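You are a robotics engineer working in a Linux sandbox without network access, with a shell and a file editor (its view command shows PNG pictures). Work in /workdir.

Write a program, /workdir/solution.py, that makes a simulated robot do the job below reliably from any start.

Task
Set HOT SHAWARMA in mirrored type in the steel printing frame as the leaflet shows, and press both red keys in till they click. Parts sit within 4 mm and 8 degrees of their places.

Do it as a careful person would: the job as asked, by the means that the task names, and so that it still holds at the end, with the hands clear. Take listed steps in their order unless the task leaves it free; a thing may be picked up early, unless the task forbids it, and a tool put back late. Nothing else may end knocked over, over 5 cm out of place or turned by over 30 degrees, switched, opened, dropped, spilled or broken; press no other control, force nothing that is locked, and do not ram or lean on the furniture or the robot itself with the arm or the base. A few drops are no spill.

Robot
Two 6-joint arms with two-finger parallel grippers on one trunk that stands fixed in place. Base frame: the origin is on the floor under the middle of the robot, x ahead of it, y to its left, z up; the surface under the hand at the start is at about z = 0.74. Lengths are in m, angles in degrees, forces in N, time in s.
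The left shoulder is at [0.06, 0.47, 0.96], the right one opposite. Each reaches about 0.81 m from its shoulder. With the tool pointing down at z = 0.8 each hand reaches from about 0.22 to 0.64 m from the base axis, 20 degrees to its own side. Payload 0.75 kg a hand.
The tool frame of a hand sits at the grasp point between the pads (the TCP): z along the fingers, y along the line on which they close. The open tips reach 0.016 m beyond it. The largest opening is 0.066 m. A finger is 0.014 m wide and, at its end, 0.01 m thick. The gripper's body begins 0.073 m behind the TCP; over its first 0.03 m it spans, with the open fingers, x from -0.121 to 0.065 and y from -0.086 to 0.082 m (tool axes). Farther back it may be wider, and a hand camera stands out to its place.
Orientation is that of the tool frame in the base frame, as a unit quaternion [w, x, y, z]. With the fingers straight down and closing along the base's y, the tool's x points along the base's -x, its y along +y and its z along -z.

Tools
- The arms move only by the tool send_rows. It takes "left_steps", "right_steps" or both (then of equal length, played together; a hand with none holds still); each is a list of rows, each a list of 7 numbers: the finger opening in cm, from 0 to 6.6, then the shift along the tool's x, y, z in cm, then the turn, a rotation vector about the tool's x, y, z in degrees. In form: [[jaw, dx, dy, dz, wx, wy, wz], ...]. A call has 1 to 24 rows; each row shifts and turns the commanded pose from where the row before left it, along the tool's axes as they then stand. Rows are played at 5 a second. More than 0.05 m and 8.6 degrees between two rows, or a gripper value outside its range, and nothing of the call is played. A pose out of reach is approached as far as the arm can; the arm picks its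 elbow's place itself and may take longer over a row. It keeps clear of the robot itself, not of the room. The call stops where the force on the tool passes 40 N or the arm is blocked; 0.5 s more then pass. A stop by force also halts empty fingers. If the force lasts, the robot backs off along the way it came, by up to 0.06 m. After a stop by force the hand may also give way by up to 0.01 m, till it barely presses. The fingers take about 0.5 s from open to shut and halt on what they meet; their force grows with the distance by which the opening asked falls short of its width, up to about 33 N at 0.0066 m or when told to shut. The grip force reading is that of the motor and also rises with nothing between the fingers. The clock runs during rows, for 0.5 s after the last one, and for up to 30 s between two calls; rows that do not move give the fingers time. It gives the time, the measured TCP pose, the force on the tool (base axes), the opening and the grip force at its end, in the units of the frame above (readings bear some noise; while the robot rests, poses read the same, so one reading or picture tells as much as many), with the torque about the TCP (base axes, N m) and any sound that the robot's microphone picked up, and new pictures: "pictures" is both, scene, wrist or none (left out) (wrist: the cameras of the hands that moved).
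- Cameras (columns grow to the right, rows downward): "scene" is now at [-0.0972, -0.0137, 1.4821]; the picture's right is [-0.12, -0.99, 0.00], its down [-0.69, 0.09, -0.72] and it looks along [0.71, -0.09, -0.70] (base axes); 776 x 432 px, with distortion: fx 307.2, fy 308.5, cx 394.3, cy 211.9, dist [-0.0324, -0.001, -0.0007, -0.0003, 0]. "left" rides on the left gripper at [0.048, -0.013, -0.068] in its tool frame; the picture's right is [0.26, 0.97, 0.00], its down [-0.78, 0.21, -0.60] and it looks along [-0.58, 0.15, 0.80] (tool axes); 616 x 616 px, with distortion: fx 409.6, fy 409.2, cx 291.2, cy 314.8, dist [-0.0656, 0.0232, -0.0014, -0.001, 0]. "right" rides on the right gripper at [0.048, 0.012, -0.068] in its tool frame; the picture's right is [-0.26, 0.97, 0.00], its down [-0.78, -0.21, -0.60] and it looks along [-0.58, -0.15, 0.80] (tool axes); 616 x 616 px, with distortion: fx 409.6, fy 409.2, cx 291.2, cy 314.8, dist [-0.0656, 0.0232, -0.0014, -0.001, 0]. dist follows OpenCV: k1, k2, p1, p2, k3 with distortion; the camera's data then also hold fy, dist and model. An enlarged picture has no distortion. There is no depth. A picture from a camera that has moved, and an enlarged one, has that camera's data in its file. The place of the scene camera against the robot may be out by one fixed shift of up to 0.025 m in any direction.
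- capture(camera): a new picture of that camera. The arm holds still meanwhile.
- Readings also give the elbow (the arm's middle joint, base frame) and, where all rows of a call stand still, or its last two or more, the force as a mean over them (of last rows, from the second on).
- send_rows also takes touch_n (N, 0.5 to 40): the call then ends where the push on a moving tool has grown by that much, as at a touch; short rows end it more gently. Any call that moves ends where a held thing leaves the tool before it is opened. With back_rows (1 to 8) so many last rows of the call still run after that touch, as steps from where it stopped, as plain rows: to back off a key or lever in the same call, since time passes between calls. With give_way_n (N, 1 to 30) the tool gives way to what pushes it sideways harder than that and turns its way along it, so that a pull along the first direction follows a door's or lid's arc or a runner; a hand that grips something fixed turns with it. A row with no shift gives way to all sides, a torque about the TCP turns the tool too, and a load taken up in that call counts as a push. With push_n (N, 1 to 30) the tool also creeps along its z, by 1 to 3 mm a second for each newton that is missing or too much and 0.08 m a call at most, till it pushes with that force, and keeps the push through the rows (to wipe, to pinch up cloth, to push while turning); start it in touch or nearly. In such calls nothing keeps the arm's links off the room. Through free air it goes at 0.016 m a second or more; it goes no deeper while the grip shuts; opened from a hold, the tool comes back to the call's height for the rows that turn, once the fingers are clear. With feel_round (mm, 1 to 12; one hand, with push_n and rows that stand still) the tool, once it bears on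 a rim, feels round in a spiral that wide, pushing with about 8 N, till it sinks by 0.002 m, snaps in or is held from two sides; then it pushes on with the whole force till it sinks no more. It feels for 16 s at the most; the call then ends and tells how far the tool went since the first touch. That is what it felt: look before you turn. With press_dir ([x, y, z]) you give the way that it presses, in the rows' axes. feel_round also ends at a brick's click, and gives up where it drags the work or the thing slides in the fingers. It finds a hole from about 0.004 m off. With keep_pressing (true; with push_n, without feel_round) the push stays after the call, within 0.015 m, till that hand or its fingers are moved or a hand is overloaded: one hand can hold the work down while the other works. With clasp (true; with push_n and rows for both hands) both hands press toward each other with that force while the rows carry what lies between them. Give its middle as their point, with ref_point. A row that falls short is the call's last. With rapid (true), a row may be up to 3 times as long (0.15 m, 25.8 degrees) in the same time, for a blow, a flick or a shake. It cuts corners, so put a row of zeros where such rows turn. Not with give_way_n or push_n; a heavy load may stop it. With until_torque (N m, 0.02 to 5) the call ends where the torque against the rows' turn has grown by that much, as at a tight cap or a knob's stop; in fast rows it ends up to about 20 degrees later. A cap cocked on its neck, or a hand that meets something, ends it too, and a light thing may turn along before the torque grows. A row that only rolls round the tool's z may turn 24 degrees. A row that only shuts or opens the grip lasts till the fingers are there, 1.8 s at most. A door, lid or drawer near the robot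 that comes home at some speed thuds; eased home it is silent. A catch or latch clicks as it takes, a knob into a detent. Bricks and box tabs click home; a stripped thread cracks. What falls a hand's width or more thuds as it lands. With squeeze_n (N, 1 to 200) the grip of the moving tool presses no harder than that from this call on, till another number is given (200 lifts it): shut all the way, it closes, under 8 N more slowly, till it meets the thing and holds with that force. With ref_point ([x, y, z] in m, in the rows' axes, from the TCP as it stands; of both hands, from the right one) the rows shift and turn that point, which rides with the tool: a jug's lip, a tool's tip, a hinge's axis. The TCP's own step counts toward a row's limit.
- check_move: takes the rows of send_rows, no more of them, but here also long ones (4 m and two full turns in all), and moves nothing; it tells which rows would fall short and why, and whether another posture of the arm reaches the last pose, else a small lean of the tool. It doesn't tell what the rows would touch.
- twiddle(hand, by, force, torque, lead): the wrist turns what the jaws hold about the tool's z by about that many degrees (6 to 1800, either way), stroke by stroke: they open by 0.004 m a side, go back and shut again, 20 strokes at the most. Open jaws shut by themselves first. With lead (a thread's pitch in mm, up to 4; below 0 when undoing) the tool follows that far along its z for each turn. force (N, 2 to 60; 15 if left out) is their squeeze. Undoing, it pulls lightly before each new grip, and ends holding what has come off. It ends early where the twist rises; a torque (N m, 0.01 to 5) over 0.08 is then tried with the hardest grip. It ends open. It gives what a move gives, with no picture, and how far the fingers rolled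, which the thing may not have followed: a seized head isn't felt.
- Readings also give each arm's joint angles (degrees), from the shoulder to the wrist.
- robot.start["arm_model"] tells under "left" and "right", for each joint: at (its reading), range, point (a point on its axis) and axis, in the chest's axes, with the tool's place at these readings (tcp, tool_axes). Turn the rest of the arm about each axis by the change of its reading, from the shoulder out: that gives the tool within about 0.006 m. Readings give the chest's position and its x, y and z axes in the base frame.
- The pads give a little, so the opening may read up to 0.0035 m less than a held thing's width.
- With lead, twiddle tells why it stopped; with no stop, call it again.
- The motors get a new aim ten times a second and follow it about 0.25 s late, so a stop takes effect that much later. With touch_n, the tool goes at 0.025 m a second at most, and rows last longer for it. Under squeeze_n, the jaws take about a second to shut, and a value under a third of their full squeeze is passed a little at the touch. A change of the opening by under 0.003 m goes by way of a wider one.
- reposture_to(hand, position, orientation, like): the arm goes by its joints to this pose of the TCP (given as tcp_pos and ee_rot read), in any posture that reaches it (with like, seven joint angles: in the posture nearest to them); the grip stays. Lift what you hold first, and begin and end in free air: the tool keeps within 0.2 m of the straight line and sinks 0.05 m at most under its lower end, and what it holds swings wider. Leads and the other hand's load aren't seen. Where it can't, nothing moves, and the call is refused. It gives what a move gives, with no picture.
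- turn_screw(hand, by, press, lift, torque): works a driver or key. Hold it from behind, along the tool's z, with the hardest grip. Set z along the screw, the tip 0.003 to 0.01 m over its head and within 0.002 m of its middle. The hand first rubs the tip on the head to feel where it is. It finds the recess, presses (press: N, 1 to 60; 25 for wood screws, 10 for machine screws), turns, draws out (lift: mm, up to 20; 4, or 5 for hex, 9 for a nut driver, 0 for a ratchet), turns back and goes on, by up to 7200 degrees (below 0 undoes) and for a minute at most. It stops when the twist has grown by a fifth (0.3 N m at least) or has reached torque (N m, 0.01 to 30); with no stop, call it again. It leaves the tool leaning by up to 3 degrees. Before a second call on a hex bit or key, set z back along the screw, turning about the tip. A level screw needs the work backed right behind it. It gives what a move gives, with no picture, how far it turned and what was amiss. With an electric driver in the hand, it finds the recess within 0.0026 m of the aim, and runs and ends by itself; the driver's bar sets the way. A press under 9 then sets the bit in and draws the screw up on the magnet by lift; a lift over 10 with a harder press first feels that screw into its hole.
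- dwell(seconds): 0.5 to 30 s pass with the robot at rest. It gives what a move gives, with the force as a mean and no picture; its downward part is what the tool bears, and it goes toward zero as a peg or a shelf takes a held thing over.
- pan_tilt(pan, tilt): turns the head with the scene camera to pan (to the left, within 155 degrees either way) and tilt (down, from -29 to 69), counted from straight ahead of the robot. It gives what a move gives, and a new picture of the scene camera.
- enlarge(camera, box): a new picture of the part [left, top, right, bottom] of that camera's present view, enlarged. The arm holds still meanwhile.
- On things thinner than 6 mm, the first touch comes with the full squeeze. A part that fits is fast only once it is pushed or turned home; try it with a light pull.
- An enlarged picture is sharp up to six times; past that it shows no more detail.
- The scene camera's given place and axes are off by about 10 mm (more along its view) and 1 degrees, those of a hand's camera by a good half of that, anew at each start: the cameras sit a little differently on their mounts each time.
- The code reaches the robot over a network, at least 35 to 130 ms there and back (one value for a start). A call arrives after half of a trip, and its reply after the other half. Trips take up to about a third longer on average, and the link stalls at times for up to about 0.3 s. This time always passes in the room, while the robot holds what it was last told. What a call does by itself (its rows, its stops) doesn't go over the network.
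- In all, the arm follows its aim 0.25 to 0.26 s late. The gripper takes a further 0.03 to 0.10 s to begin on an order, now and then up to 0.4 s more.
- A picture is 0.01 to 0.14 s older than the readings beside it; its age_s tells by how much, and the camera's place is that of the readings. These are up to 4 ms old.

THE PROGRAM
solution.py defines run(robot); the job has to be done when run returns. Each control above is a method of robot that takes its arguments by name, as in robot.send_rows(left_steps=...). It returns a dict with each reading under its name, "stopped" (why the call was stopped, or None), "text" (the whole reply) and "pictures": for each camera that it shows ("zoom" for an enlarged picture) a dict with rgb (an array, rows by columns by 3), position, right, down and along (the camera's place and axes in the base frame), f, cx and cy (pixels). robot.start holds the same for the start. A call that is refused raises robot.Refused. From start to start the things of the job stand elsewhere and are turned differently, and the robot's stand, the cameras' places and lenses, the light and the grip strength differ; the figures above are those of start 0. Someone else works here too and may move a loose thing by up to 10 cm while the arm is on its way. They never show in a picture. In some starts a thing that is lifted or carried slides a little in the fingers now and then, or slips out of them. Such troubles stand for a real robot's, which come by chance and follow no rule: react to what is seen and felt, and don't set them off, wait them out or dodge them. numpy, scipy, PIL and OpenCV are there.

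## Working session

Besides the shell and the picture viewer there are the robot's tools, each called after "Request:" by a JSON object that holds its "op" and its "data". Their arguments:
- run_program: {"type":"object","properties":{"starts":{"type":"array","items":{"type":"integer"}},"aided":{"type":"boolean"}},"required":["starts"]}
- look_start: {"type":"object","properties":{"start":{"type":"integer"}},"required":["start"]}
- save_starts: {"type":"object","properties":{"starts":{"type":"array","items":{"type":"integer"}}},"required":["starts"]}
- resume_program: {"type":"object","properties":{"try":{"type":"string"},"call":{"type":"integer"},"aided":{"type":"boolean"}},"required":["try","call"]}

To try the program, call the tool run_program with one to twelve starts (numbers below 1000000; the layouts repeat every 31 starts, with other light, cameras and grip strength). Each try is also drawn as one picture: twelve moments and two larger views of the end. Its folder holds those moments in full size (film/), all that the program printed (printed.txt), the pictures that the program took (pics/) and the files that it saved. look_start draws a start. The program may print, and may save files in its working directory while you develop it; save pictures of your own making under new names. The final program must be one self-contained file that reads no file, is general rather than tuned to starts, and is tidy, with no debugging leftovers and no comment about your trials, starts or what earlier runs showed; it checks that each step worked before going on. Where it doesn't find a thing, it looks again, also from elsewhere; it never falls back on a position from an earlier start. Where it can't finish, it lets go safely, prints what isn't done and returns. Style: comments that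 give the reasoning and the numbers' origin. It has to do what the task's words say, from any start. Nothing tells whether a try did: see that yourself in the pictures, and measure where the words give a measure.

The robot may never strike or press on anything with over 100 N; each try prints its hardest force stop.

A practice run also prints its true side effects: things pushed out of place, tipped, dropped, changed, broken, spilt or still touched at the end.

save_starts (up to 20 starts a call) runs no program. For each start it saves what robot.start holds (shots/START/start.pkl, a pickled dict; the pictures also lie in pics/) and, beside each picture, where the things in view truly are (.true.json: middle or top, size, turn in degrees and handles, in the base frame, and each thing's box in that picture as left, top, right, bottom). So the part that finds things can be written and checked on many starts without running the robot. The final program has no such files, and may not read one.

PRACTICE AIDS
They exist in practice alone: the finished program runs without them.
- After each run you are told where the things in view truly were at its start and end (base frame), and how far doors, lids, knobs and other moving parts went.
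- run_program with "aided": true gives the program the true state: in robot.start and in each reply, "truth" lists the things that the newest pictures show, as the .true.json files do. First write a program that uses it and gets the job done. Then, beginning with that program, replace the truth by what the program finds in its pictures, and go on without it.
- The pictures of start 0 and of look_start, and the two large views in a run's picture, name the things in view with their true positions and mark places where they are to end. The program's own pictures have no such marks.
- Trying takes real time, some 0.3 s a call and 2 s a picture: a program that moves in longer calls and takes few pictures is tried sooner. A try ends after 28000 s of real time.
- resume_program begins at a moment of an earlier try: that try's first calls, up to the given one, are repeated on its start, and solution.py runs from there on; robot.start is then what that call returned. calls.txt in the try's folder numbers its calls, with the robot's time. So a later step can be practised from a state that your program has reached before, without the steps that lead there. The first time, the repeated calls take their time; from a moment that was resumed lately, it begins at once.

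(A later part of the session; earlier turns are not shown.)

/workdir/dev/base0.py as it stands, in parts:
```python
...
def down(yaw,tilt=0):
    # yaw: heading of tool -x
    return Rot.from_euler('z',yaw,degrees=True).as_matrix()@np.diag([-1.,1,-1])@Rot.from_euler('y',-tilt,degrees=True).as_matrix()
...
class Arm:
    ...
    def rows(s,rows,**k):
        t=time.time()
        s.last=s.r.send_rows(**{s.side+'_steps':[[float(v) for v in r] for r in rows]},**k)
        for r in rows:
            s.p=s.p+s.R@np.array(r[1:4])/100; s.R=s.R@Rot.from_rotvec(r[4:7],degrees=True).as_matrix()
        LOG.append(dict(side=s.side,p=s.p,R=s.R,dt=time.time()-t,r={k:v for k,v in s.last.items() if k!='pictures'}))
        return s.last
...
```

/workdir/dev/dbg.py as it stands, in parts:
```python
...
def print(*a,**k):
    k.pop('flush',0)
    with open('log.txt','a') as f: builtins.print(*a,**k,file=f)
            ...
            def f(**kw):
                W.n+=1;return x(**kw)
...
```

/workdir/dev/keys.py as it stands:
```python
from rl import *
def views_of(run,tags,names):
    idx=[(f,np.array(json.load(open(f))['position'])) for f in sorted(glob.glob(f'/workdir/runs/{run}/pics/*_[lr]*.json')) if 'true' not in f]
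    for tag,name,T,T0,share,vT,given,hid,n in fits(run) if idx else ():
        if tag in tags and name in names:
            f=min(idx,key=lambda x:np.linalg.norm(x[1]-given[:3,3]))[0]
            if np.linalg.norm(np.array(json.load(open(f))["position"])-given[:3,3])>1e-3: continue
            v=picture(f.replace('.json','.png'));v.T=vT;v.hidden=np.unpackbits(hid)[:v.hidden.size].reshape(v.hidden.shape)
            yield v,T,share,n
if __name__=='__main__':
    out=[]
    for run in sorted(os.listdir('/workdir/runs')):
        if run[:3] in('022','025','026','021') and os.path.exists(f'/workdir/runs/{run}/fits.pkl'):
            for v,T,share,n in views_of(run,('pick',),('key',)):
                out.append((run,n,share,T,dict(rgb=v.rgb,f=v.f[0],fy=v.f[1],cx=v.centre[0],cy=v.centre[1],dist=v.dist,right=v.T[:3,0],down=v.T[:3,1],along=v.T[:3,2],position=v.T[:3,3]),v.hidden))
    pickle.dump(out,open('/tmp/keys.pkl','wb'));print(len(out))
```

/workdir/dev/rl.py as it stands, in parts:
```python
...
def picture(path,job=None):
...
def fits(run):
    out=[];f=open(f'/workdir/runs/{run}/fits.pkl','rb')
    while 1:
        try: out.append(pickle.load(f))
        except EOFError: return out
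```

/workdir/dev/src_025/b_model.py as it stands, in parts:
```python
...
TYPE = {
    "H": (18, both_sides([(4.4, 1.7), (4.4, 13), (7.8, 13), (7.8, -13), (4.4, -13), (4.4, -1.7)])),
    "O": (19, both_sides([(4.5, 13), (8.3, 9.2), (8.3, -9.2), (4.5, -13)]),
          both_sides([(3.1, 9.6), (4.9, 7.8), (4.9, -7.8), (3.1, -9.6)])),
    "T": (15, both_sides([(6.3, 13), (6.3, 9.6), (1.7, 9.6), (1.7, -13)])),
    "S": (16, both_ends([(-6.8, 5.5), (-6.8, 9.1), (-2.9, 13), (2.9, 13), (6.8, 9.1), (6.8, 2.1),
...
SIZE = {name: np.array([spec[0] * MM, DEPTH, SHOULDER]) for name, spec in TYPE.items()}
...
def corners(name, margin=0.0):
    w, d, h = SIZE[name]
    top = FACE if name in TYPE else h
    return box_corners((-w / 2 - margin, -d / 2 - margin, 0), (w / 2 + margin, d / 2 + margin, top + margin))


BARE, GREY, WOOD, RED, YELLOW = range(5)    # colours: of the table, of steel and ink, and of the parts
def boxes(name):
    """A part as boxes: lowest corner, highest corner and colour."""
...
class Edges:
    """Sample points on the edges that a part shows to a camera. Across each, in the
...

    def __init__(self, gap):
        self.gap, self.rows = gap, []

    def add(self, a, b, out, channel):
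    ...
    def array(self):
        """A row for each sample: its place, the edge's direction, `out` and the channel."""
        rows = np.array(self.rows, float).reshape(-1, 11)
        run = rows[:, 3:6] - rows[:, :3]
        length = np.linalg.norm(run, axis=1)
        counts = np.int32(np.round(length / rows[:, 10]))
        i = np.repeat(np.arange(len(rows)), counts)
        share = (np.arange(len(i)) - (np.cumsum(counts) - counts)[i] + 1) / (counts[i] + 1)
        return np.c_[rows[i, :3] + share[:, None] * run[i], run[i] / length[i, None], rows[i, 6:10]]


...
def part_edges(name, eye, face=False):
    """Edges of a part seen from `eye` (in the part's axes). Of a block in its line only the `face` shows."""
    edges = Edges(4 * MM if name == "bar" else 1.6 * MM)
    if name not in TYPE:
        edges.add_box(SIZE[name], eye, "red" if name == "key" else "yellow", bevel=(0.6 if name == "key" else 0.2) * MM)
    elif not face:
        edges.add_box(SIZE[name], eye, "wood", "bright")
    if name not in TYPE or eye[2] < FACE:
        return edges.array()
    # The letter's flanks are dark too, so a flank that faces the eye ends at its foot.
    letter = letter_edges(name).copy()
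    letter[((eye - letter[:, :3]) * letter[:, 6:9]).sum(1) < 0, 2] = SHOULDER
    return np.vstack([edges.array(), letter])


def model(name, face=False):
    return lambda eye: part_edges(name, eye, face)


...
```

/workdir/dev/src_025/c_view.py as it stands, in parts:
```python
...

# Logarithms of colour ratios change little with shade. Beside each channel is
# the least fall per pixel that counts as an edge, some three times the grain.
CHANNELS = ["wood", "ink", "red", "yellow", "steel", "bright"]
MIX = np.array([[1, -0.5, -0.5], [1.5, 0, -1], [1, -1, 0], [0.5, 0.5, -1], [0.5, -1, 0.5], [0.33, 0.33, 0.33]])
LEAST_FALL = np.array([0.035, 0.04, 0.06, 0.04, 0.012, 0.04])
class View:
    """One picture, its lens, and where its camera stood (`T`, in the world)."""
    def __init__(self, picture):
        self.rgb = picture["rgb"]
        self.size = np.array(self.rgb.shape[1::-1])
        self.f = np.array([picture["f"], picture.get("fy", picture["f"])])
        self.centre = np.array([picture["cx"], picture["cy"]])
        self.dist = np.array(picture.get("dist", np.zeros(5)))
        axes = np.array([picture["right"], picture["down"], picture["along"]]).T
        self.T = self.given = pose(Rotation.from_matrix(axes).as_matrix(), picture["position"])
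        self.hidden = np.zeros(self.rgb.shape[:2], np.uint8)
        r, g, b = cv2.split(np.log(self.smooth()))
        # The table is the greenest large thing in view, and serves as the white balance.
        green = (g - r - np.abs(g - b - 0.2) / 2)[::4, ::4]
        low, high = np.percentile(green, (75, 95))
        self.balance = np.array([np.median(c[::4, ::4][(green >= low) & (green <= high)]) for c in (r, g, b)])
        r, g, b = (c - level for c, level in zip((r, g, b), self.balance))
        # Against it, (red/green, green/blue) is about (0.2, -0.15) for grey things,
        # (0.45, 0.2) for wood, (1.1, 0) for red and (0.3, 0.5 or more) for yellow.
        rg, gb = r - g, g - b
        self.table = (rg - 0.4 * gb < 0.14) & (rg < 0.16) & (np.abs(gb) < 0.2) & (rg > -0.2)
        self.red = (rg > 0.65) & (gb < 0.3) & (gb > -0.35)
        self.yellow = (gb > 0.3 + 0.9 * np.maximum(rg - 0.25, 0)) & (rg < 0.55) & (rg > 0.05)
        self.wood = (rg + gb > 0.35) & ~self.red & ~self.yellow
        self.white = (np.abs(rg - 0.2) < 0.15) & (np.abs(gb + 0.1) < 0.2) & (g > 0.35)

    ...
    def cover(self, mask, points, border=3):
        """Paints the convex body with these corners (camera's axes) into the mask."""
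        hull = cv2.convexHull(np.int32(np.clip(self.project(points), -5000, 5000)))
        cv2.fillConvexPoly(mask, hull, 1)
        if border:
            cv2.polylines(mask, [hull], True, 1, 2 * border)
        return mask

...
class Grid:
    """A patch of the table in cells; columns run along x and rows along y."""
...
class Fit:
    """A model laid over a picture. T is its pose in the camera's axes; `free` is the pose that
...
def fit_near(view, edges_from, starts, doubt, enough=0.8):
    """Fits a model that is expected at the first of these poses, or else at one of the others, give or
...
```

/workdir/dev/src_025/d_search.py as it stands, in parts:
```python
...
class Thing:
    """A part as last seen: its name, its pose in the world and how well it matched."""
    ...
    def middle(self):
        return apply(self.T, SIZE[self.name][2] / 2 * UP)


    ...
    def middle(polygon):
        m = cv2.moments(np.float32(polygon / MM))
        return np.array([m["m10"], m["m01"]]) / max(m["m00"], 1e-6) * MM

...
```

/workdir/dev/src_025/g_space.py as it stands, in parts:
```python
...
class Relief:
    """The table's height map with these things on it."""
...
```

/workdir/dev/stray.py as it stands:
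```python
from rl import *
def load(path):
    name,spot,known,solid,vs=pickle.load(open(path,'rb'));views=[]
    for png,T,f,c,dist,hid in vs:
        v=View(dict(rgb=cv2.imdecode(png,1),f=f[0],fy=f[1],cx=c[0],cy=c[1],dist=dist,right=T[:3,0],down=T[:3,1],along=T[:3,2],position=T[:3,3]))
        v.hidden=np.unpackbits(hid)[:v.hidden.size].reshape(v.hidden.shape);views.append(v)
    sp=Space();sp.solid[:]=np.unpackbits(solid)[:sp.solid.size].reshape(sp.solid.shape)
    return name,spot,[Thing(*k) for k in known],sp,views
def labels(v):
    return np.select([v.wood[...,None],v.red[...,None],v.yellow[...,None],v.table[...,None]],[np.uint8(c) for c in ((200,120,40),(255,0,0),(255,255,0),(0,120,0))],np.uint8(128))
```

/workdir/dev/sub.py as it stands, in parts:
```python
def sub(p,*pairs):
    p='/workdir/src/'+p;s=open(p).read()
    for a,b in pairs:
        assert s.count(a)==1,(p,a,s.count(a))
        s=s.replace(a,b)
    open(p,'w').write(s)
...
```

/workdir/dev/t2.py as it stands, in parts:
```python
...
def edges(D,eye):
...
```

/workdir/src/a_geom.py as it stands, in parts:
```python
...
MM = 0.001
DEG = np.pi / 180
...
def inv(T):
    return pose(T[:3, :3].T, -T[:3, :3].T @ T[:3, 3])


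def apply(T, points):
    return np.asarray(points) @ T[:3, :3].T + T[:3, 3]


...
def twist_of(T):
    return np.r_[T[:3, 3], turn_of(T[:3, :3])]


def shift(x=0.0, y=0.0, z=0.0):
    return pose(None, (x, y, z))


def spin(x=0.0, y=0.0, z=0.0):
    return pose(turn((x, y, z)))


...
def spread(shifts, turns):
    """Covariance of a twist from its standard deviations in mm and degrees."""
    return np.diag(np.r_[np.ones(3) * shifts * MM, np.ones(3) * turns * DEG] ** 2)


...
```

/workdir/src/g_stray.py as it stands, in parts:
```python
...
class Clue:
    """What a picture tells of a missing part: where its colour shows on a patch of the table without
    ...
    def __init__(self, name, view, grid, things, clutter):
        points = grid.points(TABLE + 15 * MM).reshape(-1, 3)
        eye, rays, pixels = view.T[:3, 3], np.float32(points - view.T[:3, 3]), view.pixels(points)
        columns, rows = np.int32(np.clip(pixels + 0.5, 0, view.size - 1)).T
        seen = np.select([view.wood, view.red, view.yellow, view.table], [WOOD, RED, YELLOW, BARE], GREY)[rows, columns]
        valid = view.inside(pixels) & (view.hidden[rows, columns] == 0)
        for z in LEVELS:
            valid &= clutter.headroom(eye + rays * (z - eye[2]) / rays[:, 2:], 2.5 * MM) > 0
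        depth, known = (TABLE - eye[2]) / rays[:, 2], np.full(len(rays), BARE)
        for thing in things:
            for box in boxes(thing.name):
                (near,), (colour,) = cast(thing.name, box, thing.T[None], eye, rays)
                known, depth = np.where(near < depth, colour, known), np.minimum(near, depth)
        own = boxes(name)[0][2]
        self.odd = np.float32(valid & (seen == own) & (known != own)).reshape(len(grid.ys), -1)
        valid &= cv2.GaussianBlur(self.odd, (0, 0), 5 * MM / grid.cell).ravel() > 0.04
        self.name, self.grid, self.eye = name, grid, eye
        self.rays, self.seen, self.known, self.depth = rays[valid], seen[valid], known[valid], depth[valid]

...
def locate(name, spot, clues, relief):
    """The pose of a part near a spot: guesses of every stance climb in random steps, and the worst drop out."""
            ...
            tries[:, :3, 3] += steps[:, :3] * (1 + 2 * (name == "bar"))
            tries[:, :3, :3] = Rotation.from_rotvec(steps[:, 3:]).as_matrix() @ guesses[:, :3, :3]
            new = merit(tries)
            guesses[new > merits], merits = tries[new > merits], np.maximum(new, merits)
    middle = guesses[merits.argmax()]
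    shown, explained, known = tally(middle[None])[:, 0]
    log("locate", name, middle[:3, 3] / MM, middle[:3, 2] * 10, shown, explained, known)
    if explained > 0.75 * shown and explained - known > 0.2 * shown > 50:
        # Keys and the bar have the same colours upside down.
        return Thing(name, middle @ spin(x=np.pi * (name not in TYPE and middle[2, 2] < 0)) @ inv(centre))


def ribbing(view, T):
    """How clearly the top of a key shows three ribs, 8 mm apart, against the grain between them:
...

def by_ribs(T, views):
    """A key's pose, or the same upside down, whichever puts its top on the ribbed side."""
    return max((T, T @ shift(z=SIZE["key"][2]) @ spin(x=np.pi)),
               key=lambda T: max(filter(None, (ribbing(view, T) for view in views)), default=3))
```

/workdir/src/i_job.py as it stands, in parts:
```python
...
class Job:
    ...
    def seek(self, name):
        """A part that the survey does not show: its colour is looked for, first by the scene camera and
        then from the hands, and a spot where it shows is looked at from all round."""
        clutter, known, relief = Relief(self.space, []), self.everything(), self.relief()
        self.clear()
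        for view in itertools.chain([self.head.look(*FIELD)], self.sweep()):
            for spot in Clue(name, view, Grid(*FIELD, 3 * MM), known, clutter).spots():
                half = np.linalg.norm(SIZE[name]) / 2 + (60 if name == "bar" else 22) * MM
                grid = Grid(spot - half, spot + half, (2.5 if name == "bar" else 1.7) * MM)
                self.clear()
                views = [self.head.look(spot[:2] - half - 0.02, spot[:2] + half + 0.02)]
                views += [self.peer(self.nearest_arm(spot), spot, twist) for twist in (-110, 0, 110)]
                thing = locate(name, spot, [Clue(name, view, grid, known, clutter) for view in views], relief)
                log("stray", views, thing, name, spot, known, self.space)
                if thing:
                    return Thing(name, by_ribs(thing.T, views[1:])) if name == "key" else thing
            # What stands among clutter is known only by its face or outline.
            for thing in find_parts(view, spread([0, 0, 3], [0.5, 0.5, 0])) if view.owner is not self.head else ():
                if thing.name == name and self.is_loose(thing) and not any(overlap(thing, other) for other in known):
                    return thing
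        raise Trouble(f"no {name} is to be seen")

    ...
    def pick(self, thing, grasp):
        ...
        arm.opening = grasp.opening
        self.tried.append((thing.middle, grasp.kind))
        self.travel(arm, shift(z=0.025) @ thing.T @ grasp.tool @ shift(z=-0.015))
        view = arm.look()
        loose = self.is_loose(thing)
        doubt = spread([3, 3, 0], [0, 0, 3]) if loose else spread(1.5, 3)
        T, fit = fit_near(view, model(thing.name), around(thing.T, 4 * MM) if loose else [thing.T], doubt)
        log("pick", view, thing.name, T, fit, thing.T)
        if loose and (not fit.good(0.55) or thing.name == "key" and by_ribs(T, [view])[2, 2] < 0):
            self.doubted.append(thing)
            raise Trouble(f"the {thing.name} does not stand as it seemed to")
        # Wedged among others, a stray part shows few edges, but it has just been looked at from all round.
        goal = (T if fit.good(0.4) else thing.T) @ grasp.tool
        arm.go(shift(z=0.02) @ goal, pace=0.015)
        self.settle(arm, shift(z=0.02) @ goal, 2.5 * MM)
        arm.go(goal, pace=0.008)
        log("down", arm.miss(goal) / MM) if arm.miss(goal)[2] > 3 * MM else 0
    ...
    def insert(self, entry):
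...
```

View /tmp/a.png

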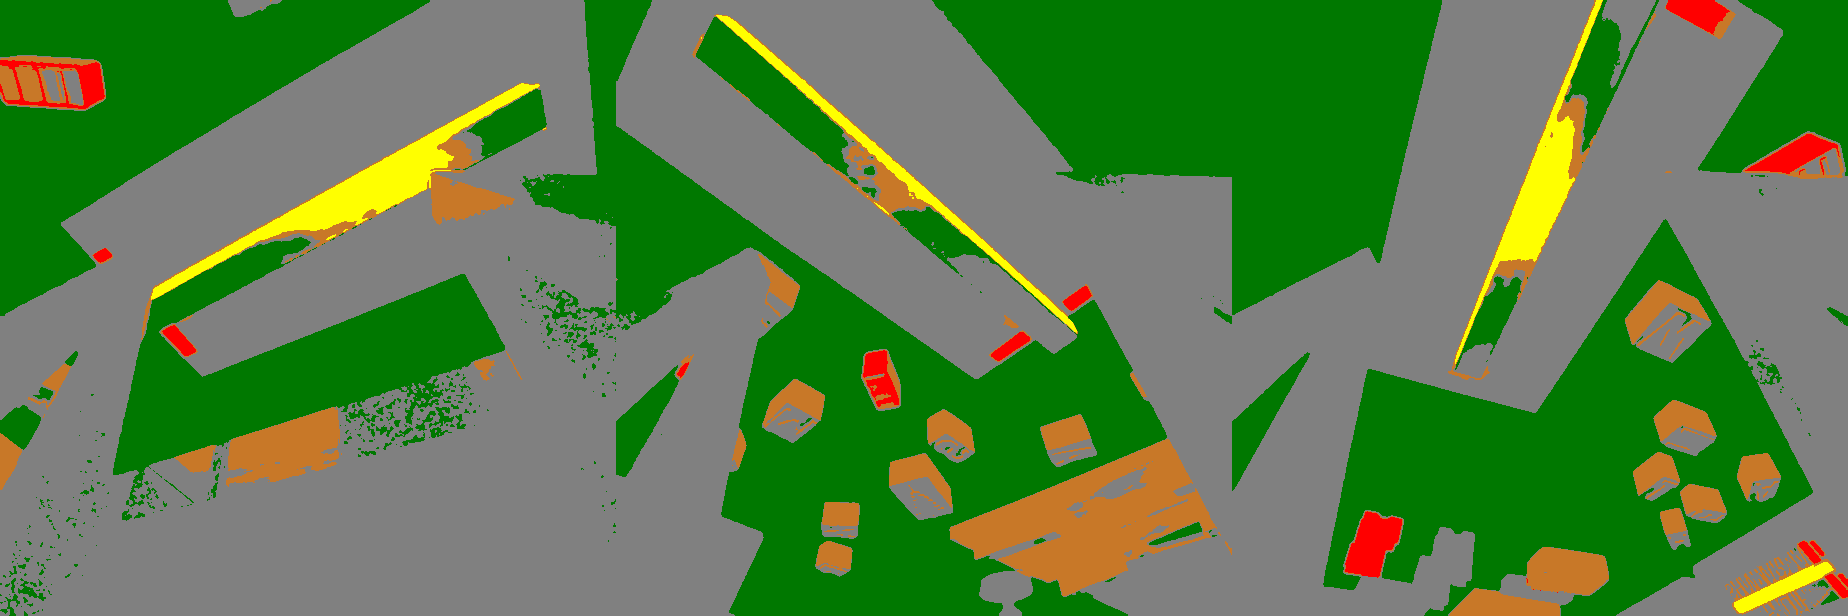

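```bash
cd /workdir/dev; cat > t45.py <<'E'
from keys import *
out=[]
for run in sorted(os.listdir('/workdir/runs')):
    if run[:3] in('022','025','026','027') and os.path.exists(f'/workdir/runs/{run}/fits.pkl'):
        P=sorted(glob.glob(f'/workdir/runs/{run}/pics/*.png'))
        try: print(run,*[np.int32(np.exp(picture([p for p in P if k in p][3]).balance)) for k in('zoom','right','left')])
        except IndexError: pass
        for tag in('pick','held','placed'):
          for v,T,share,n in views_of(run,(tag,),('bar',)):
            T0=[f[3] for f in fits(run) if f[0]==tag and f[-1]==n and f[1]=='bar'][0]
            out.append((run,tag,n,share,T,T0,dict(rgb=cv2.imencode('.png',v.rgb)[1],f=v.f[0],fy=v.f[1],cx=v.centre[0],cy=v.centre[1],dist=v.dist,right=v.T[:3,0],down=v.T[:3,1],along=v.T[:3,2],position=v.T[:3,3]),np.packbits(v.hidden)))
pickle.dump(out,open('/tmp/bars.pkl','wb'));print(len(out))
E
python3 t45.py
```

```text
022_start31 [102 113  89] [ 86 100  75] [120 138 105]
022_start32 [109 132 109] [110 130 102] [ 98 119  95]
022_start33 [113 129 101] [106 123  94] [105 123  93]
022_start34 [126 139 111] [114 135 108] [107 133 105]
022_start35 [113 127 103] [102 116  94] [109 125  98]
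022_start37 [129 148 117] [114 139 112] [ 96 112  86]
022_start38 [129 155 128] [104 125 101] [ 91 109  91]
022_start39 [117 137 112] [108 135 109] [112 133 105]
022_start40 [144 158 126] [130 152 117] [115 131 102]
022_start42 [137 149 117] [120 134 106] [111 130 103]
022_start43 [116 119  91] [105 119  93] [108 124  95]
022_start44 [104 121 103] [105 129 110] [118 143 118]
025_start31 [102 114  89] [86 99 75] [120 138 106]
025_start32 [109 132 109] [110 130 102] [ 98 119  95]
025_start34 [126 139 111] [114 134 108] [104 129 102]
025_start37 [129 149 117] [115 143 114] [ 96 112  85]
025_start39 [117 138 113] [ 99 124 100] [113 135 106]
025_start40 [144 158 126] [130 152 117] [115 131 102]
026_start45 [122 137 107] [122 134 105] [122 153 126]
026_start46 [117 127  97] [ 98 108  83] [122 138 105]
026_start62 [119 133 106] [ 93 112  88] [121 144 113]
026_start63 [128 141 107] [128 146 109] [111 128  94]
026_start64 [138 150 118] [102 115  92] [137 156 118]
026_start65 [106 127 109] [ 97 115  97] [102 124  99]
026_start66 [127 144 115] [100 123  97] [113 132 100]
026_start67 [114 135 108] [119 138 106] [ 92 107  82]
027_start63 [126 140 105] [154 170 132] [113 129  96]
96
```

```bash
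cd /workdir; python3 - <<'E'
import sys; sys.path.insert(0,'dev')
from sub import *
sub('b_model.py',
('''    def __init__(self, gap):
        self.gap, self.rows = gap, []
''','''    def __init__(self, gap, least=0):
        self.gap, self.least, self.rows = gap, least, []
'''),
('counts = np.int32(np.round(length / rows[:, 10]))','counts = np.int32(np.maximum(np.round(length / rows[:, 10]), self.least))'),
('''    edges = Edges(4 * MM if name == "bar" else 1.6 * MM)
''','''    edges = Edges(4 * MM, 14) if name == "bar" else Edges(1.6 * MM)    # the bar's short ends count no less than its sides
'''))
sub('c_view.py',
('''        self.table = (rg - 0.4 * gb < 0.14) & (rg < 0.16) & (np.abs(gb) < 0.2) & (rg > -0.2)
''','''        self.glare = self.rgb[..., 0] > 248    # overexposed, and so of no certain colour
        self.table = (rg - 0.4 * gb < 0.14) & (rg < 0.16) & (np.abs(gb) < 0.2) & (rg > -0.2) & ~self.glare
'''))
sub('g_stray.py',
('''        own = boxes(name)[0][2]
''','''        own, glare = boxes(name)[0][2], view.glare[rows, columns]
        seen[glare], known[glare & (known != BARE)] = own, own    # glare may be of any part, or of the steel
'''))
E
cd dev; cat > t46.py <<'E'
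from rl import *
D=pickle.load(open('/tmp/bars.pkl','rb'))
V=[]
for run,tag,n,share,T,T0,d,hid in D:
    if tag=='placed' and 0: continue
    d['rgb']=cv2.imdecode(d['rgb'],1);V.append((run,tag,n,share,T,T0,d,hid))
res={}
for run,tag,n,share,T,T0,d,hid in V:
    v=View(d);v.hidden=np.unpackbits(hid)[:v.hidden.size].reshape(v.hidden.shape);row=[]
    if tag=='held':
        v.hidden=v.hidden & (1-v.cover(0*v.hidden,apply(inv(v.T)@T,corners('bar',1*MM)),4)*0)
    for mix in ((.5,.5,-1),(1,0,-.5),(1.5,0,-1),(1,.3,-.6)):
        MIX[3]=mix
        if tag=='held': f=Fit(v,model('bar'),inv(v.T)@T0,spread([2.5,.5,2.5],[1,3,1]),8,0*v.hidden)
        else: f=Fit(v,model('bar'),inv(v.T)@T,spread([2.5,1,1],[1,1,1]),6)
        o=twist_of(inv(T0)@v.T@f.T)/U
        row.append((f.share,o[0],o[4]))
    res.setdefault(tag,[]).append(row)
    if tag=='held' or min(r[0] for r in row)<.6: print(run,tag,n,'%.2f'%share,(twist_of(inv(T0)@T)/U)[[0,4]].round(1),*['| %.2f %5.1f %4.1f'%r for r in row])
for k,r in res.items(): print(k,np.array(r)[...,0].mean(0),np.percentile(np.array(r)[...,0],10,axis=0))
E
python3 t46.py
```

```text
022_start33 held 4 1.00 [-0.2  0.5] | 0.83   2.0  0.7 | 0.90   0.1 -0.1 | 0.79   1.7  0.5 | 0.90   0.1 -0.1
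022_start35 held 4 1.00 [ 0.2 -0.7] | 0.72  -1.7 -0.4 | 0.74  -0.4 -0.1 | 0.75  -1.2 -0.2 | 0.77  -0.7 -0.2
022_start35 held 5 1.00 [-1.1  3.8] | 0.78  -1.1  4.4 | 0.74  -0.7  4.5 | 0.76  -0.9  4.5 | 0.78  -0.7  4.4
022_start38 held 4 1.00 [ 0.3 -0.2] | 0.93   0.1 -0.4 | 0.94  -0.4 -0.4 | 0.93   0.0 -0.4 | 0.96  -0.4 -0.5
022_start38 held 5 1.00 [ 1.4 -2.9] | 0.95   0.5 -3.1 | 0.93   0.2 -3.1 | 0.94   0.4 -3.1 | 0.95   0.2 -3.1
022_start43 held 4 1.00 [ 0.3 -0.2] | 0.99   0.4 -0.3 | 0.94   0.6 -0.3 | 0.95   0.7 -0.3 | 0.95   0.7 -0.3
022_start44 held 4 1.00 [ 0.1 -0.3] | 0.50  -0.1 -0.2 | 0.50   0.1 -0.1 | 0.50  -0.4 -0.5 | 0.50   0.1 -0.1
025_start31 held 8 1.00 [-1.3 -0.5] | 0.94  -1.2 -0.6 | 0.94  -0.5  0.0 | 0.94  -0.9 -0.3 | 0.95  -0.4  0.1
025_start32 held 8 1.00 [ 0.8 -0.2] | 0.90   1.7 -0.2 | 0.86   1.3 -0.2 | 0.87   2.0 -0.0 | 0.85   1.2 -0.2
025_start34 held 4 0.98 [-0.1  0.2] | 0.81  -0.1  0.2 | 0.80   0.6  0.2 | 0.83  -0.2  0.1 | 0.82   0.7  0.2
025_start37 held 4 0.92 [ 0.4 -0.2] | 0.92   0.5 -0.2 | 0.98  -0.0 -0.3 | 0.99   0.1 -0.3 | 0.99  -0.0 -0.3
025_start39 held 8 1.00 [-0.1  0.2] | 0.92  -0.0  0.0 | 0.91  -0.8 -0.2 | 0.93  -0.7 -0.2 | 0.90  -1.0 -0.3
025_start39 held 9 1.00 [ 0.4 -1.4] | 0.93  -0.1 -2.1 | 0.93  -0.8 -2.2 | 0.94  -0.8 -2.3 | 0.93  -0.7 -2.3
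025_start40 held 4 1.00 [ 0.3 -0.8] | 0.95   1.1 -0.8 | 0.96   2.2 -0.7 | 0.96   1.8 -0.6 | 0.98   2.3 -0.7
026_start45 held 4 1.00 [ 0.1 -0.3] | 0.73   0.1 -0.3 | 0.80   0.6 -0.1 | 0.73   0.1 -0.2 | 0.85  -0.2 -0.3
026_start45 held 5 1.00 [ 0.8 -2.6] | 0.76   0.1 -2.5 | 0.82  -0.2 -2.7 | 0.77   0.3 -2.5 | 0.80  -0.0 -2.7
026_start46 held 4 0.94 [ 0.1 -0.5] | 0.90   0.5 -0.4 | 0.95  -0.1 -0.5 | 0.93   0.2 -0.4 | 0.95  -0.2 -0.5
026_start62 held 4 0.98 [ 0.4 -0.3] | 0.91  -0.3 -0.5 | 0.88   0.3  0.3 | 0.88  -0.0 -0.1 | 0.91   0.6  0.4
026_start63 pick 11 0.51 [-1.7  0.1] | 0.48  -1.7  0.1 | 0.48  -1.6  0.1 | 0.48  -1.6  0.1 | 0.48  -1.6  0.1
026_start63 pick 30 0.52 [-0.  0.] | 0.46  -0.0  0.0 | 0.46  -0.0  0.0 | 0.46  -0.0  0.0 | 0.46  -0.0  0.0
026_start63 pick 39 0.00 [-0. -0.] | 0.00  -0.0  0.0 | 0.00  -0.0  0.0 | 0.00  -0.0  0.0 | 0.00  -0.0  0.0
026_start63 pick 44 0.52 [ 2.6 -0.1] | 0.59   2.6 -0.1 | 0.60   2.5 -0.1 | 0.60   2.5 -0.1 | 0.60   2.5 -0.1
026_start63 pick 49 0.51 [-2.3  0.1] | 0.49  -2.4  0.1 | 0.48  -2.3  0.1 | 0.49  -2.4  0.1 | 0.48  -2.3  0.1
026_start63 pick 67 0.48 [-0.1  0.6] | 0.50  -0.3  0.5 | 0.51  -0.3  0.5 | 0.52  -0.3  0.5 | 0.50  -0.3  0.5
026_start63 pick 78 0.51 [ 1.5 -0.1] | 0.49   1.5 -0.1 | 0.49   1.5 -0.1 | 0.49   1.5 -0.1 | 0.49   1.5 -0.1
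026_start63 held 16 1.00 [-0.8 -0.1] | 0.43  -0.1 -0.1 | 0.43  -0.0 -0.2 | 0.46   1.2 -0.2 | 0.46   1.2 -0.2
026_start63 held 21 1.00 [ 0.1 -0.2] | 0.92   0.1 -0.2 | 0.89   0.5 -0.2 | 0.91   0.6 -0.2 | 0.89   0.5 -0.2
026_start63 held 26 1.00 [0.1 0.1] | 0.93   0.8  0.1 | 0.85   0.8  0.1 | 0.92   0.9  0.1 | 0.86   0.8  0.1
026_start63 held 35 0.91 [-0.5  0.5] | 0.88  -0.6  0.3 | 0.90  -0.2  0.3 | 0.90  -0.3  0.3 | 0.90  -0.2  0.3
026_start63 held 54 1.00 [-0.3  0.4] | 0.85  -0.8  0.4 | 0.88  -0.5  0.4 | 0.85  -0.9  0.4 | 0.84  -0.5  0.4
026_start63 held 68 0.91 [-0.1 -0.1] | 0.86   2.2 -0.0 | 0.83   1.4  0.0 | 0.81   1.4 -0.1 | 0.82   1.3  0.1
026_start63 held 73 1.00 [0.1 0.4] | 0.92   0.4  0.4 | 0.88   0.1  0.4 | 0.92   0.4  0.4 | 0.88   0.1  0.4
026_start63 held 83 0.96 [-0.4  0.1] | 0.87  -0.0  0.1 | 0.93  -0.2  0.1 | 0.92  -0.1  0.1 | 0.92  -0.1  0.1
026_start64 held 4 1.00 [-0.1  0.4] | 0.52  -0.5  0.9 | 0.52  -0.5  0.8 | 0.52  -0.5  0.8 | 0.52  -0.5  0.8
026_start65 held 8 1.00 [ 0.1 -0.3] | 0.93  -1.3 -0.1 | 0.92  -0.8  0.0 | 0.94  -1.1 -0.1 | 0.92  -0.7  0.1
026_start66 held 4 0.98 [ 0.6 -0.2] | 0.90   0.4 -0.2 | 0.90   1.0  0.0 | 0.90   0.7 -0.1 | 0.92   1.0 -0.0
026_start67 held 4 1.00 [-0.1  0.3] | 0.74   0.9 -0.4 | 0.85   2.2 -0.1 | 0.73   1.5 -0.2 | 0.87   2.1 -0.1
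026_start67 held 5 1.00 [-0.2  0.7] | 0.74   0.4 -0.7 | 0.85   2.1  0.0 | 0.78   1.2 -0.1 | 0.90   1.9 -0.0
026_start67 held 6 1.00 [ 0.7 -2.2] | 0.55   0.3 -1.7 | 0.89   1.3 -2.5 | 0.88   1.3 -2.5 | 0.88   0.8 -2.7
027_start63 held 4 0.82 [-7.2  3.5] | 0.55   0.4 -0.4 | 0.88  -2.8  0.2 | 0.84  -3.0  0.1 | 0.87  -2.6  0.2
027_start63 held 5 0.82 [-1.2  2.2] | 0.60   0.5 -4.1 | 0.90   1.9 -3.6 | 0.82   1.6 -3.7 | 0.87   2.0 -3.6
pick [0.86 0.87 0.87 0.86] [0.49 0.49 0.49 0.49]
held [0.81 0.85 0.84 0.86] [0.55 0.74 0.73 0.77]
placed [0.93 0.96 0.96 0.95] [0.88 0.82 0.89 0.82]
```

```bash
cd /workdir; python3 - <<'E'
import sys; sys.path.insert(0,'dev')
from sub import *
sub('c_view.py',('[0.5, 0.5, -1]','[1, 0.3, -0.6]'),
('''# Logarithms of colour ratios change little with shade. Beside each channel is
# the least fall per pixel that counts as an edge, some three times the grain.''',
'''# Logarithms of colour ratios change little with shade. Ink and the bar are told by brightness too,
# as wood and yellow go white when overexposed. Beside each channel is the least fall per pixel
# that counts as an edge, some three times the grain.'''))
E
cd dev; cat > t47.py <<'E'
from stray import *
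fs=sorted(glob.glob('/workdir/runs/025*/s*.pkl'))+sorted(glob.glob('/workdir/runs/026*/s*.pkl'))[:4]+sorted(glob.glob('/workdir/runs/027*/s*.pkl'))[:4]
def log(tag,*a): print(tag,*a,'%.2f %.2f'%(a[-2]/a[-3],(a[-2]-a[-1])/a[-3]),end=' ')
import rl,lib
locate.__globals__['log']=log
for f in fs:
    name,spot,known,sp,views=load(f)
    half=np.linalg.norm(SIZE[name])/2+(60 if name=='bar' else 22)*MM
    grid=Grid(spot-half,spot+half,(2.5 if name=='bar' else 1.7)*MM);cl=Relief(sp,[])
    print(f[14:],'glare %.2f'%np.mean([v.glare.mean() for v in views]),end=' ')
    t=locate(name,spot,[Clue(name,v,grid,known,cl) for v in views],Relief(sp,known))
    if t and name=='key': print([[ribbing(v,T) for v in views[1:]] for T in(t.T,t.T@shift(z=.02)@spin(x=np.pi))],by_ribs(t.T,views[1:])[:3,2],end='')
    print(bool(t))
E
time python3 t47.py
```

```text
025_start31/s062.pkl glare 0.00 locate M [293.84 -94.58 762.64] [6.36 0.2  7.71] 1666 1422 390 0.85 0.62 True
025_start32/s028.pkl glare 0.04 locate T [ 449.37 -118.29  746.43] [7.08 7.06 0.18] 1218 1149 22 0.94 0.93 True
025_start32/s033.pkl glare 0.04 locate T [ 428.6  -130.14  747.75] [ 9.97  0.05 -0.83] 1238 1176 26 0.95 0.93 True
025_start32/s038.pkl glare 0.03 locate T [451.8  -91.03 746.9 ] [-8.61  5.    0.96] 1272 1134 70 0.89 0.84 True
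025_start32/s052.pkl glare 0.01 locate S [308.47 -72.09 759.8 ] [-1.77  9.77  1.23] 1356 1258 156 0.93 0.81 True
025_start32/s057.pkl glare 0.04 locate S [450.1  -90.58 747.85] [ 0.    9.99 -0.34] 1223 1138 28 0.93 0.91 True
025_start32/s072.pkl glare 0.00 locate A [229.46 140.71 751.54] [ 0.68  0.33 -9.97] 1054 984 31 0.93 0.90 True
025_start32/s076.pkl glare 0.00 locate A [230.21 141.39 750.15] [-7.4  -6.67  0.84] 1108 1023 49 0.92 0.88 True
025_start32/s081.pkl glare 0.00 locate A [411.3  105.82 749.89] [-0.13 10.    0.08] 1361 1265 34 0.93 0.90 True
025_start34/s019.pkl glare 0.02 locate T [ 356.65 -280.8   748.03] [ 9.98  0.46 -0.34] 1268 1177 35 0.93 0.90 True
025_start34/s024.pkl glare 0.02 locate T [389.26 -69.73 746.8 ] [4.84 8.74 0.45] 1212 1130 23 0.93 0.91 True
025_start34/s029.pkl glare 0.01 locate T [372.23 -47.79 747.  ] [-10.     0.02  -0.16] 1219 1121 25 0.92 0.90 True
025_start34/s043.pkl glare 0.06 locate S [ 269.54 -154.45  764.49] [-6.11  0.83 -7.87] 1242 1166 76 0.94 0.88 True
025_start34/s048.pkl glare 0.03 locate S [398.8  -78.33 754.84] [-5.5   8.35  0.2 ] 1100 959 71 0.87 0.81 True
025_start34/s088.pkl glare 0.00 locate M [353.65  90.43 753.47] [ 0.52 -0.6   9.97] 1555 1167 96 0.75 0.69 True
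025_start34/s093.pkl glare 0.00 locate M [354.65  90.13 752.86] [-0.23 -0.52  9.98] 1528 1167 76 0.76 0.71 True
025_start37/s012.pkl glare 0.04 locate H [320.75 -51.16 761.87] [-7.05  1.22  6.99] 1268 1126 274 0.89 0.67 True
025_start39/s017.pkl glare 0.00 locate H [ 441.37 -187.3   748.5 ] [ 8.73 -4.86  0.35] 1372 1308 37 0.95 0.93 True
025_start39/s046.pkl glare 0.00 locate H [537.98 -38.32 748.63] [7.22 6.91 0.43] 1418 1356 12 0.96 0.95 True
025_start39/s051.pkl glare 0.00 locate H [388.73  -8.34 748.37] [9.99 0.02 0.34] 1315 1228 18 0.93 0.92 True
025_start39/s056.pkl glare 0.01 locate H [389.44 -28.73 748.84] [  0.05 -10.    -0.04] 1297 1223 25 0.94 0.92 True
025_start39/s101.pkl glare 0.00 locate key [426.41 -41.63 746.98] [-1.66 -9.85  0.52] 1075 1009 4 0.94 0.93 [[None, np.float32(1.5514724), None], [None, None, np.float32(0.35963976)]] [-0.17 -0.98  0.05]True
025_start40/s053.pkl glare 0.03 locate A [380.65 -99.91 750.77] [-0.41  0.22 -9.99] 1280 1225 18 0.96 0.94 True
025_start40/s065.pkl glare 0.04 locate R [292.84  72.44 760.51] [-6.76 -0.07 -7.37] 1371 1332 100 0.97 0.90 True
025_start40/s070.pkl glare 0.02 locate R [410.73 -48.67 747.68] [-0.05 -9.96  0.93] 1248 1176 37 0.94 0.91 True
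026_start63/s014.pkl glare 0.02 locate bar [ 358.64 -159.13  749.59] [ 3.5  -9.37  0.02] 1845 1678 74 0.91 0.87 True
026_start63/s019.pkl glare 0.02 locate bar [ 366.27 -169.85  746.79] [ 0.05 -1.34 -9.91] 1987 1711 188 0.86 0.77 True
026_start63/s024.pkl glare 0.02 locate bar [ 306.85 -168.9   748.38] [ 5.08  8.62 -0.05] 1685 1494 87 0.89 0.84 True
026_start63/s033.pkl glare 0.04 locate bar [ 434.15 -170.5   746.11] [ 9.95 -0.05 -1.04] 2027 1877 66 0.93 0.89 True
027_start63/s009.pkl glare 0.08 locate bar [334.58 -15.54 758.08] [-0.13  0.76 -9.97] 1556 1412 867 0.91 0.35 True
027_start63/s011.pkl glare 0.03 locate bar [335.11 -15.82 756.  ] [ 1.26 -0.61  9.9 ] 1749 1242 538 0.71 0.40 False
027_start63/s012.pkl glare 0.04 locate bar [336.57 -60.44 753.4 ] [ 2.5   0.59 -9.66] 1127 856 526 0.76 0.29 True
027_start63/s014.pkl glare 0.04 locate bar [334.24 -15.52 756.84] [-1.88 -0.75  9.79] 1717 1316 606 0.77 0.41 True
real	0m23.254s
user	0m22.976s
sys	0m0.408s
```

```bash
cd /workdir; python3 - <<'E'
import sys; sys.path.insert(0,'dev')
from sub import *
sub('c_view.py',('self.rgb[..., 0] > 248    # overexposed, and so of no certain colour','self.rgb[..., 0] > 235    # at the top of the camera\'s range, where colours fade'))
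sub('g_stray.py',
('''        # Keys and the bar have the same colours upside down.
        return Thing(name, middle @ spin(x=np.pi * (name not in TYPE and middle[2, 2] < 0)) @ inv(centre))
''','''        return middle @ inv(centre)
'''),
('''def by_ribs(T, views):
    """A key's pose, or the same upside down, whichever puts its top on the ribbed side."""
    return max((T, T @ shift(z=SIZE["key"][2]) @ spin(x=np.pi)),
               key=lambda T: max(filter(None, (ribbing(view, T) for view in views)), default=3))
''','''def way_up(name, T, views):
    """Colours do not tell how a key or the bar is rolled: of the one the ribs do, of the other the edges."""
    centre = shift(z=SIZE[name][2] / 2)
    if name == "key":
        return max((T, T @ centre @ spin(x=np.pi) @ inv(centre)),
                   key=lambda T: max(filter(None, (ribbing(view, T) for view in views)), default=3))
    if name == "bar":
        return max((T @ centre @ spin(x=roll * DEG - np.arctan2(T[2, 1], T[2, 2])) @ inv(centre) for roll in (0, 90, 45, -45)),
                   key=lambda T: sum(fit_near(view, model(name), [T], spread(1.5, 1))[1].share for view in views))
    return T
'''))
sub('i_job.py',
('''                thing = locate(name, spot, [Clue(name, view, grid, known, clutter) for view in views], relief)
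                log("stray", views, thing, name, spot, known, self.space)
                if thing:
                    return Thing(name, by_ribs(thing.T, views[1:])) if name == "key" else thing
''','''                T = locate(name, spot, [Clue(name, view, grid, known, clutter) for view in views], relief)
                log("stray", views, T is not None and Thing(name, T), name, spot, known, self.space)
                if T is not None:
                    return Thing(name, way_up(name, T, views))
'''),
('thing.name == "key" and by_ribs(T, [view])[2, 2] < 0','thing.name == "key" and way_up("key", T, [view])[2, 2] < 0'))
E
cd dev; cat > t47.py <<'E'
from stray import *
fs=sum([sorted(glob.glob('/workdir/runs/'+a)) for a in sys.argv[1:]],[])
def log(tag,*a): print(tag,*a,'%.2f %.2f'%(a[-2]/a[-3],(a[-2]-a[-1])/a[-3]),end=' ')
locate.__globals__['log']=log
for f in fs:
    name,spot,known,sp,views=load(f)
    half=np.linalg.norm(SIZE[name])/2+(60 if name=='bar' else 22)*MM
    grid=Grid(spot-half,spot+half,(2.5 if name=='bar' else 1.7)*MM);cl=Relief(sp,[])
    print(f[14:],end=' ')
    T=locate(name,spot,[Clue(name,v,grid,known,cl) for v in views],Relief(sp,known));c=shift(z=SIZE[name][2]/2)
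    if T is not None and name=='key': print([[ribbing(v,T) for v in views] for T in(T,T@shift(z=.02)@spin(x=np.pi))],way_up(name,T,views)[:3,2],end='')
    if T is not None and name=='bar': print(np.array([sum(fit_near(v,model(name),[T@c@spin(x=r*DEG-np.arctan2(T[2,1],T[2,2]))@inv(c)],spread(1.5,1))[1].share for v in views) for r in(0,90,45,-45)]),end='')
    print(T is not None)
E
python3 t47.py '026*/s*.pkl' '027*/s0[01]*.pkl' '025_start39/s101.pkl' '025_start34/s0[489]*.pkl' '025_start40/s*.pkl'
```

```text
026_start63/s014.pkl locate bar [ 356.45 -159.76  749.09] [ 3.46 -9.38  0.04] 1862 1735 75 0.93 0.89 [1.81 3.36 1.29 2.09]True
026_start63/s019.pkl locate bar [ 365.49 -170.38  748.58] [ -0.15 -10.     0.21] 1880 1696 113 0.90 0.84 [1.92 3.7  2.03 1.41]True
026_start63/s024.pkl locate bar [ 307.09 -168.98  749.36] [-5.07 -8.62  0.1 ] 1701 1553 98 0.91 0.86 [1.77 3.72 1.76 1.56]True
026_start63/s033.pkl locate bar [ 434.5  -169.7   745.98] [ 9.98 -0.05 -0.68] 2006 1931 49 0.96 0.94 [2.04 3.7  2.06 2.19]True
026_start63/s038.pkl locate bar [ 308.49 -172.    748.23] [4.99 8.66 0.03] 1656 1514 75 0.91 0.87 [1.84 3.83 1.52 1.71]True
026_start63/s042.pkl locate bar [ 310.16 -249.08  748.74] [-5.04 -8.57  1.06] 1707 1529 98 0.90 0.84 [1.89 3.81 1.77 1.66]True
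026_start63/s047.pkl locate bar [ 310.45 -249.75  748.33] [  0.1    0.11 -10.  ] 1953 1598 239 0.82 0.70 [1.88 3.81 1.67 2.04]True
026_start63/s052.pkl locate bar [ 311.9  -249.35  749.1 ] [-5.03 -8.64  0.02] 1622 1515 74 0.93 0.89 [1.98 3.85 1.56 1.69]True
026_start63/s057.pkl locate bar [ 429.49 -170.73  747.28] [-9.93  0.06  1.18] 1944 1877 29 0.97 0.95 [1.95 3.76 1.55 1.73]True
026_start63/s061.pkl locate bar [ 430.46 -172.94  746.09] [ 8.92 -0.03 -4.51] 2287 2065 89 0.90 0.86 [1.92 3.6  1.63 1.87]True
026_start63/s066.pkl locate bar [ 430.49 -174.02  746.6 ] [ 9.99 -0.05 -0.51] 2028 1955 5 0.96 0.96 [2.06 3.6  1.77 1.66]True
026_start63/s071.pkl locate bar [ 307.5  -191.43  748.7 ] [-5.06 -8.62  0.26] 1655 1512 91 0.91 0.86 [1.95 3.76 1.74 1.28]True
026_start63/s076.pkl locate bar [ 432.5  -170.28  745.56] [ 1.   -0.09 -9.95] 2240 2112 60 0.94 0.92 [1.94 3.48 1.73 1.73]True
026_start63/s081.pkl locate bar [ 431.07 -167.96  747.91] [ 9.99 -0.1  -0.42] 2225 2071 45 0.93 0.91 [1.96 3.8  1.85 1.61]True
026_start63/s086.pkl locate bar [ 307.46 -188.89  748.1 ] [-5.04 -8.63  0.16] 1791 1676 82 0.94 0.89 [1.89 3.63 1.85 1.53]True
027_start63/s009.pkl locate bar [333.84 -15.55 757.77] [-1.96 -0.78  9.77] 1485 1432 896 0.96 0.36 [3.92 2.31 2.76 1.9 ]True
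027_start63/s011.pkl locate bar [333.94 -16.   756.48] [ 2.28  0.81 -9.7 ] 1495 1312 754 0.88 0.37 [3.93 2.34 2.58 1.87]True
027_start63/s012.pkl locate bar [335.81 -40.42 754.78] [-2.44 -0.9   9.66] 1187 960 610 0.81 0.29 [2.37 1.53 1.37 1.96]True
027_start63/s014.pkl locate bar [334.91 -15.4  757.34] [-0.99  0.64 -9.93] 1519 1443 882 0.95 0.37 [3.94 2.45 2.54 1.9 ]True
027_start63/s015.pkl locate bar [334.92 -15.24 756.72] [ 0.87  0.75 -9.93] 1143 1104 683 0.97 0.37 [3.85 2.56 2.93 2.28]True
027_start63/s017.pkl locate bar [333.99 -15.78 757.11] [-2.79 -0.72  9.57] 1512 1408 857 0.93 0.36 [3.92 2.34 2.01 2.91]True
027_start63/s018.pkl locate bar [335.81 -38.13 753.86] [ 1.83  0.72 -9.8 ] 1099 1056 672 0.96 0.35 [2.48 1.59 2.03 1.32]True
025_start39/s101.pkl locate key [426.41 -41.63 746.98] [-1.66 -9.85  0.52] 1075 1009 4 0.94 0.93 [[None, None, np.float32(1.5514724), None], [None, None, None, np.float32(0.35963976)]] [-0.17 -0.98  0.05]True
025_start34/s043.pkl locate S [ 269.86 -154.33  764.7 ] [-6.07  0.82 -7.91] 1243 1171 76 0.94 0.88 True
025_start34/s048.pkl locate S [398.8  -78.33 754.84] [-5.5   8.35  0.2 ] 1100 959 71 0.87 0.81 True
025_start34/s088.pkl locate M [353.65  90.43 753.47] [ 0.52 -0.6   9.97] 1555 1167 96 0.75 0.69 True
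025_start34/s093.pkl locate M [354.65  90.13 752.86] [-0.23 -0.52  9.98] 1528 1167 76 0.76 0.71 True
025_start40/s053.pkl locate A [380.65 -99.91 750.77] [-0.41  0.22 -9.99] 1280 1225 18 0.96 0.94 True
025_start40/s065.pkl locate R [292.83  72.44 760.1 ] [-6.41 -0.21 -7.67] 1365 1326 164 0.97 0.85 True
025_start40/s070.pkl locate R [410.73 -48.67 747.68] [-0.05 -9.96  0.93] 1248 1176 37 0.94 0.91 True
```

```bash
cd /workdir/runs/025_start34; grep -n -B6 -A22 "M is not where" log.txt | cut -c1-170; python3 - <<'E'
import cv2,numpy as np
a=cv2.imread('s088.jpg');b=cv2.imread('../025_start39/s101.jpg')
cv2.imwrite('/tmp/a.png',cv2.resize(np.vstack([a,b]),None,fx=.75,fy=.75,interpolation=cv2.INTER_AREA))
E
```

```text
205-frame #83 f 0.82/213 [ 0.4  0.5 -0.4  0.1  0.1  0.1]
206-steps [-8.2 -3.8 20.1] [-8.5 -3.5 11. ] [-8.3  0.5 10.7] [-9.2 -0.3  6.3] [-8.6  0.9  2.6] [-0.   0.6  3.2] -1.0
207-frame #84 f 0.68/278 [ 0.   0.   0.2 -0.  -0.   0.1]
208-placed #84 R 0.96/82 [-0.7  0.3  0.6 -0.  -1.2  0. ]
209-plan M 4.9 ('left', 0) 0.0 0 15.0 0.0 1.1
210-pick #85 M 0.30/210 [ 3.2 -2.1  0.9 -0.  -0.1  0.2]
211:Trouble: the M is not where it was
212-TROUBLE [348.8 102.5 798.4]
213-after trouble #86
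214-frame #87 f 0.74/450 [-1.4 -3.3 -0.  -0.1  0.   0.3]
215-survey [ 294.7 -152.7  740. ] AENkk
216-locate M [353.7  90.4 753.5] [ 0.5 -0.6 10. ] 1555 1167 96
217-stray #88 True
218-frame #89 f 0.75/450 [-0.  -0.2  0.6  0.  -0.  -0. ]
219-placed #89 spit 0.93/190 [-0.5 -0.1  0.3  0.1  0.3 -0.1]
220-placed #89 H 0.89/80 [-0.5  0.  -0.1 -0.1  0.8  0.1]
221-placed #89 O 0.96/84 [ 0.6  0.1 -0.2  0.5 -0.5 -0.1]
222-placed #89 T 0.92/48 [-1.5  0.2  0.1 -0.1  0.3  0.2]
223-placed #89 spit 0.89/190 [-2.4  0.   0.4 -0.  -0.1  0.1]
224-placed #89 S 0.94/72 [-0.3 -0.5  0.3  0.2 -0.4  0. ]
225-placed #89 H 0.86/80 [-0.3 -0.4  0.2 -0.1 -0.2  0. ]
226-placed #89 A 0.88/75 [0.  0.6 0.3 0.2 0.5 0. ]
227-placed #89 W 0.92/104 [ 0.1  0.6  0.4  0.1 -0.   0.1]
228-placed #89 A 0.92/75 [-0.4 -0.1  0.2  0.2  0.4 -0. ]
229-placed #89 R 0.91/82 [-1.4  0.8  0.1  0.3  0.6  0.3]
230-plan M 8.5 ('left', 3) 0.0 0 0.0 0.0 [290.  30.]
231-pick #90 M 0.98/234 [ 2.3 -1.4  2.  -0.2 -0.2 -0.5]
232-miss [-2.9 -0.7  0.4] [ 2.4 -3.5 -1.8] [ 53.1  40.7  87.   -3.2  54.8 -63.9]
233-Trouble: the fingers do not get down beside the M
```

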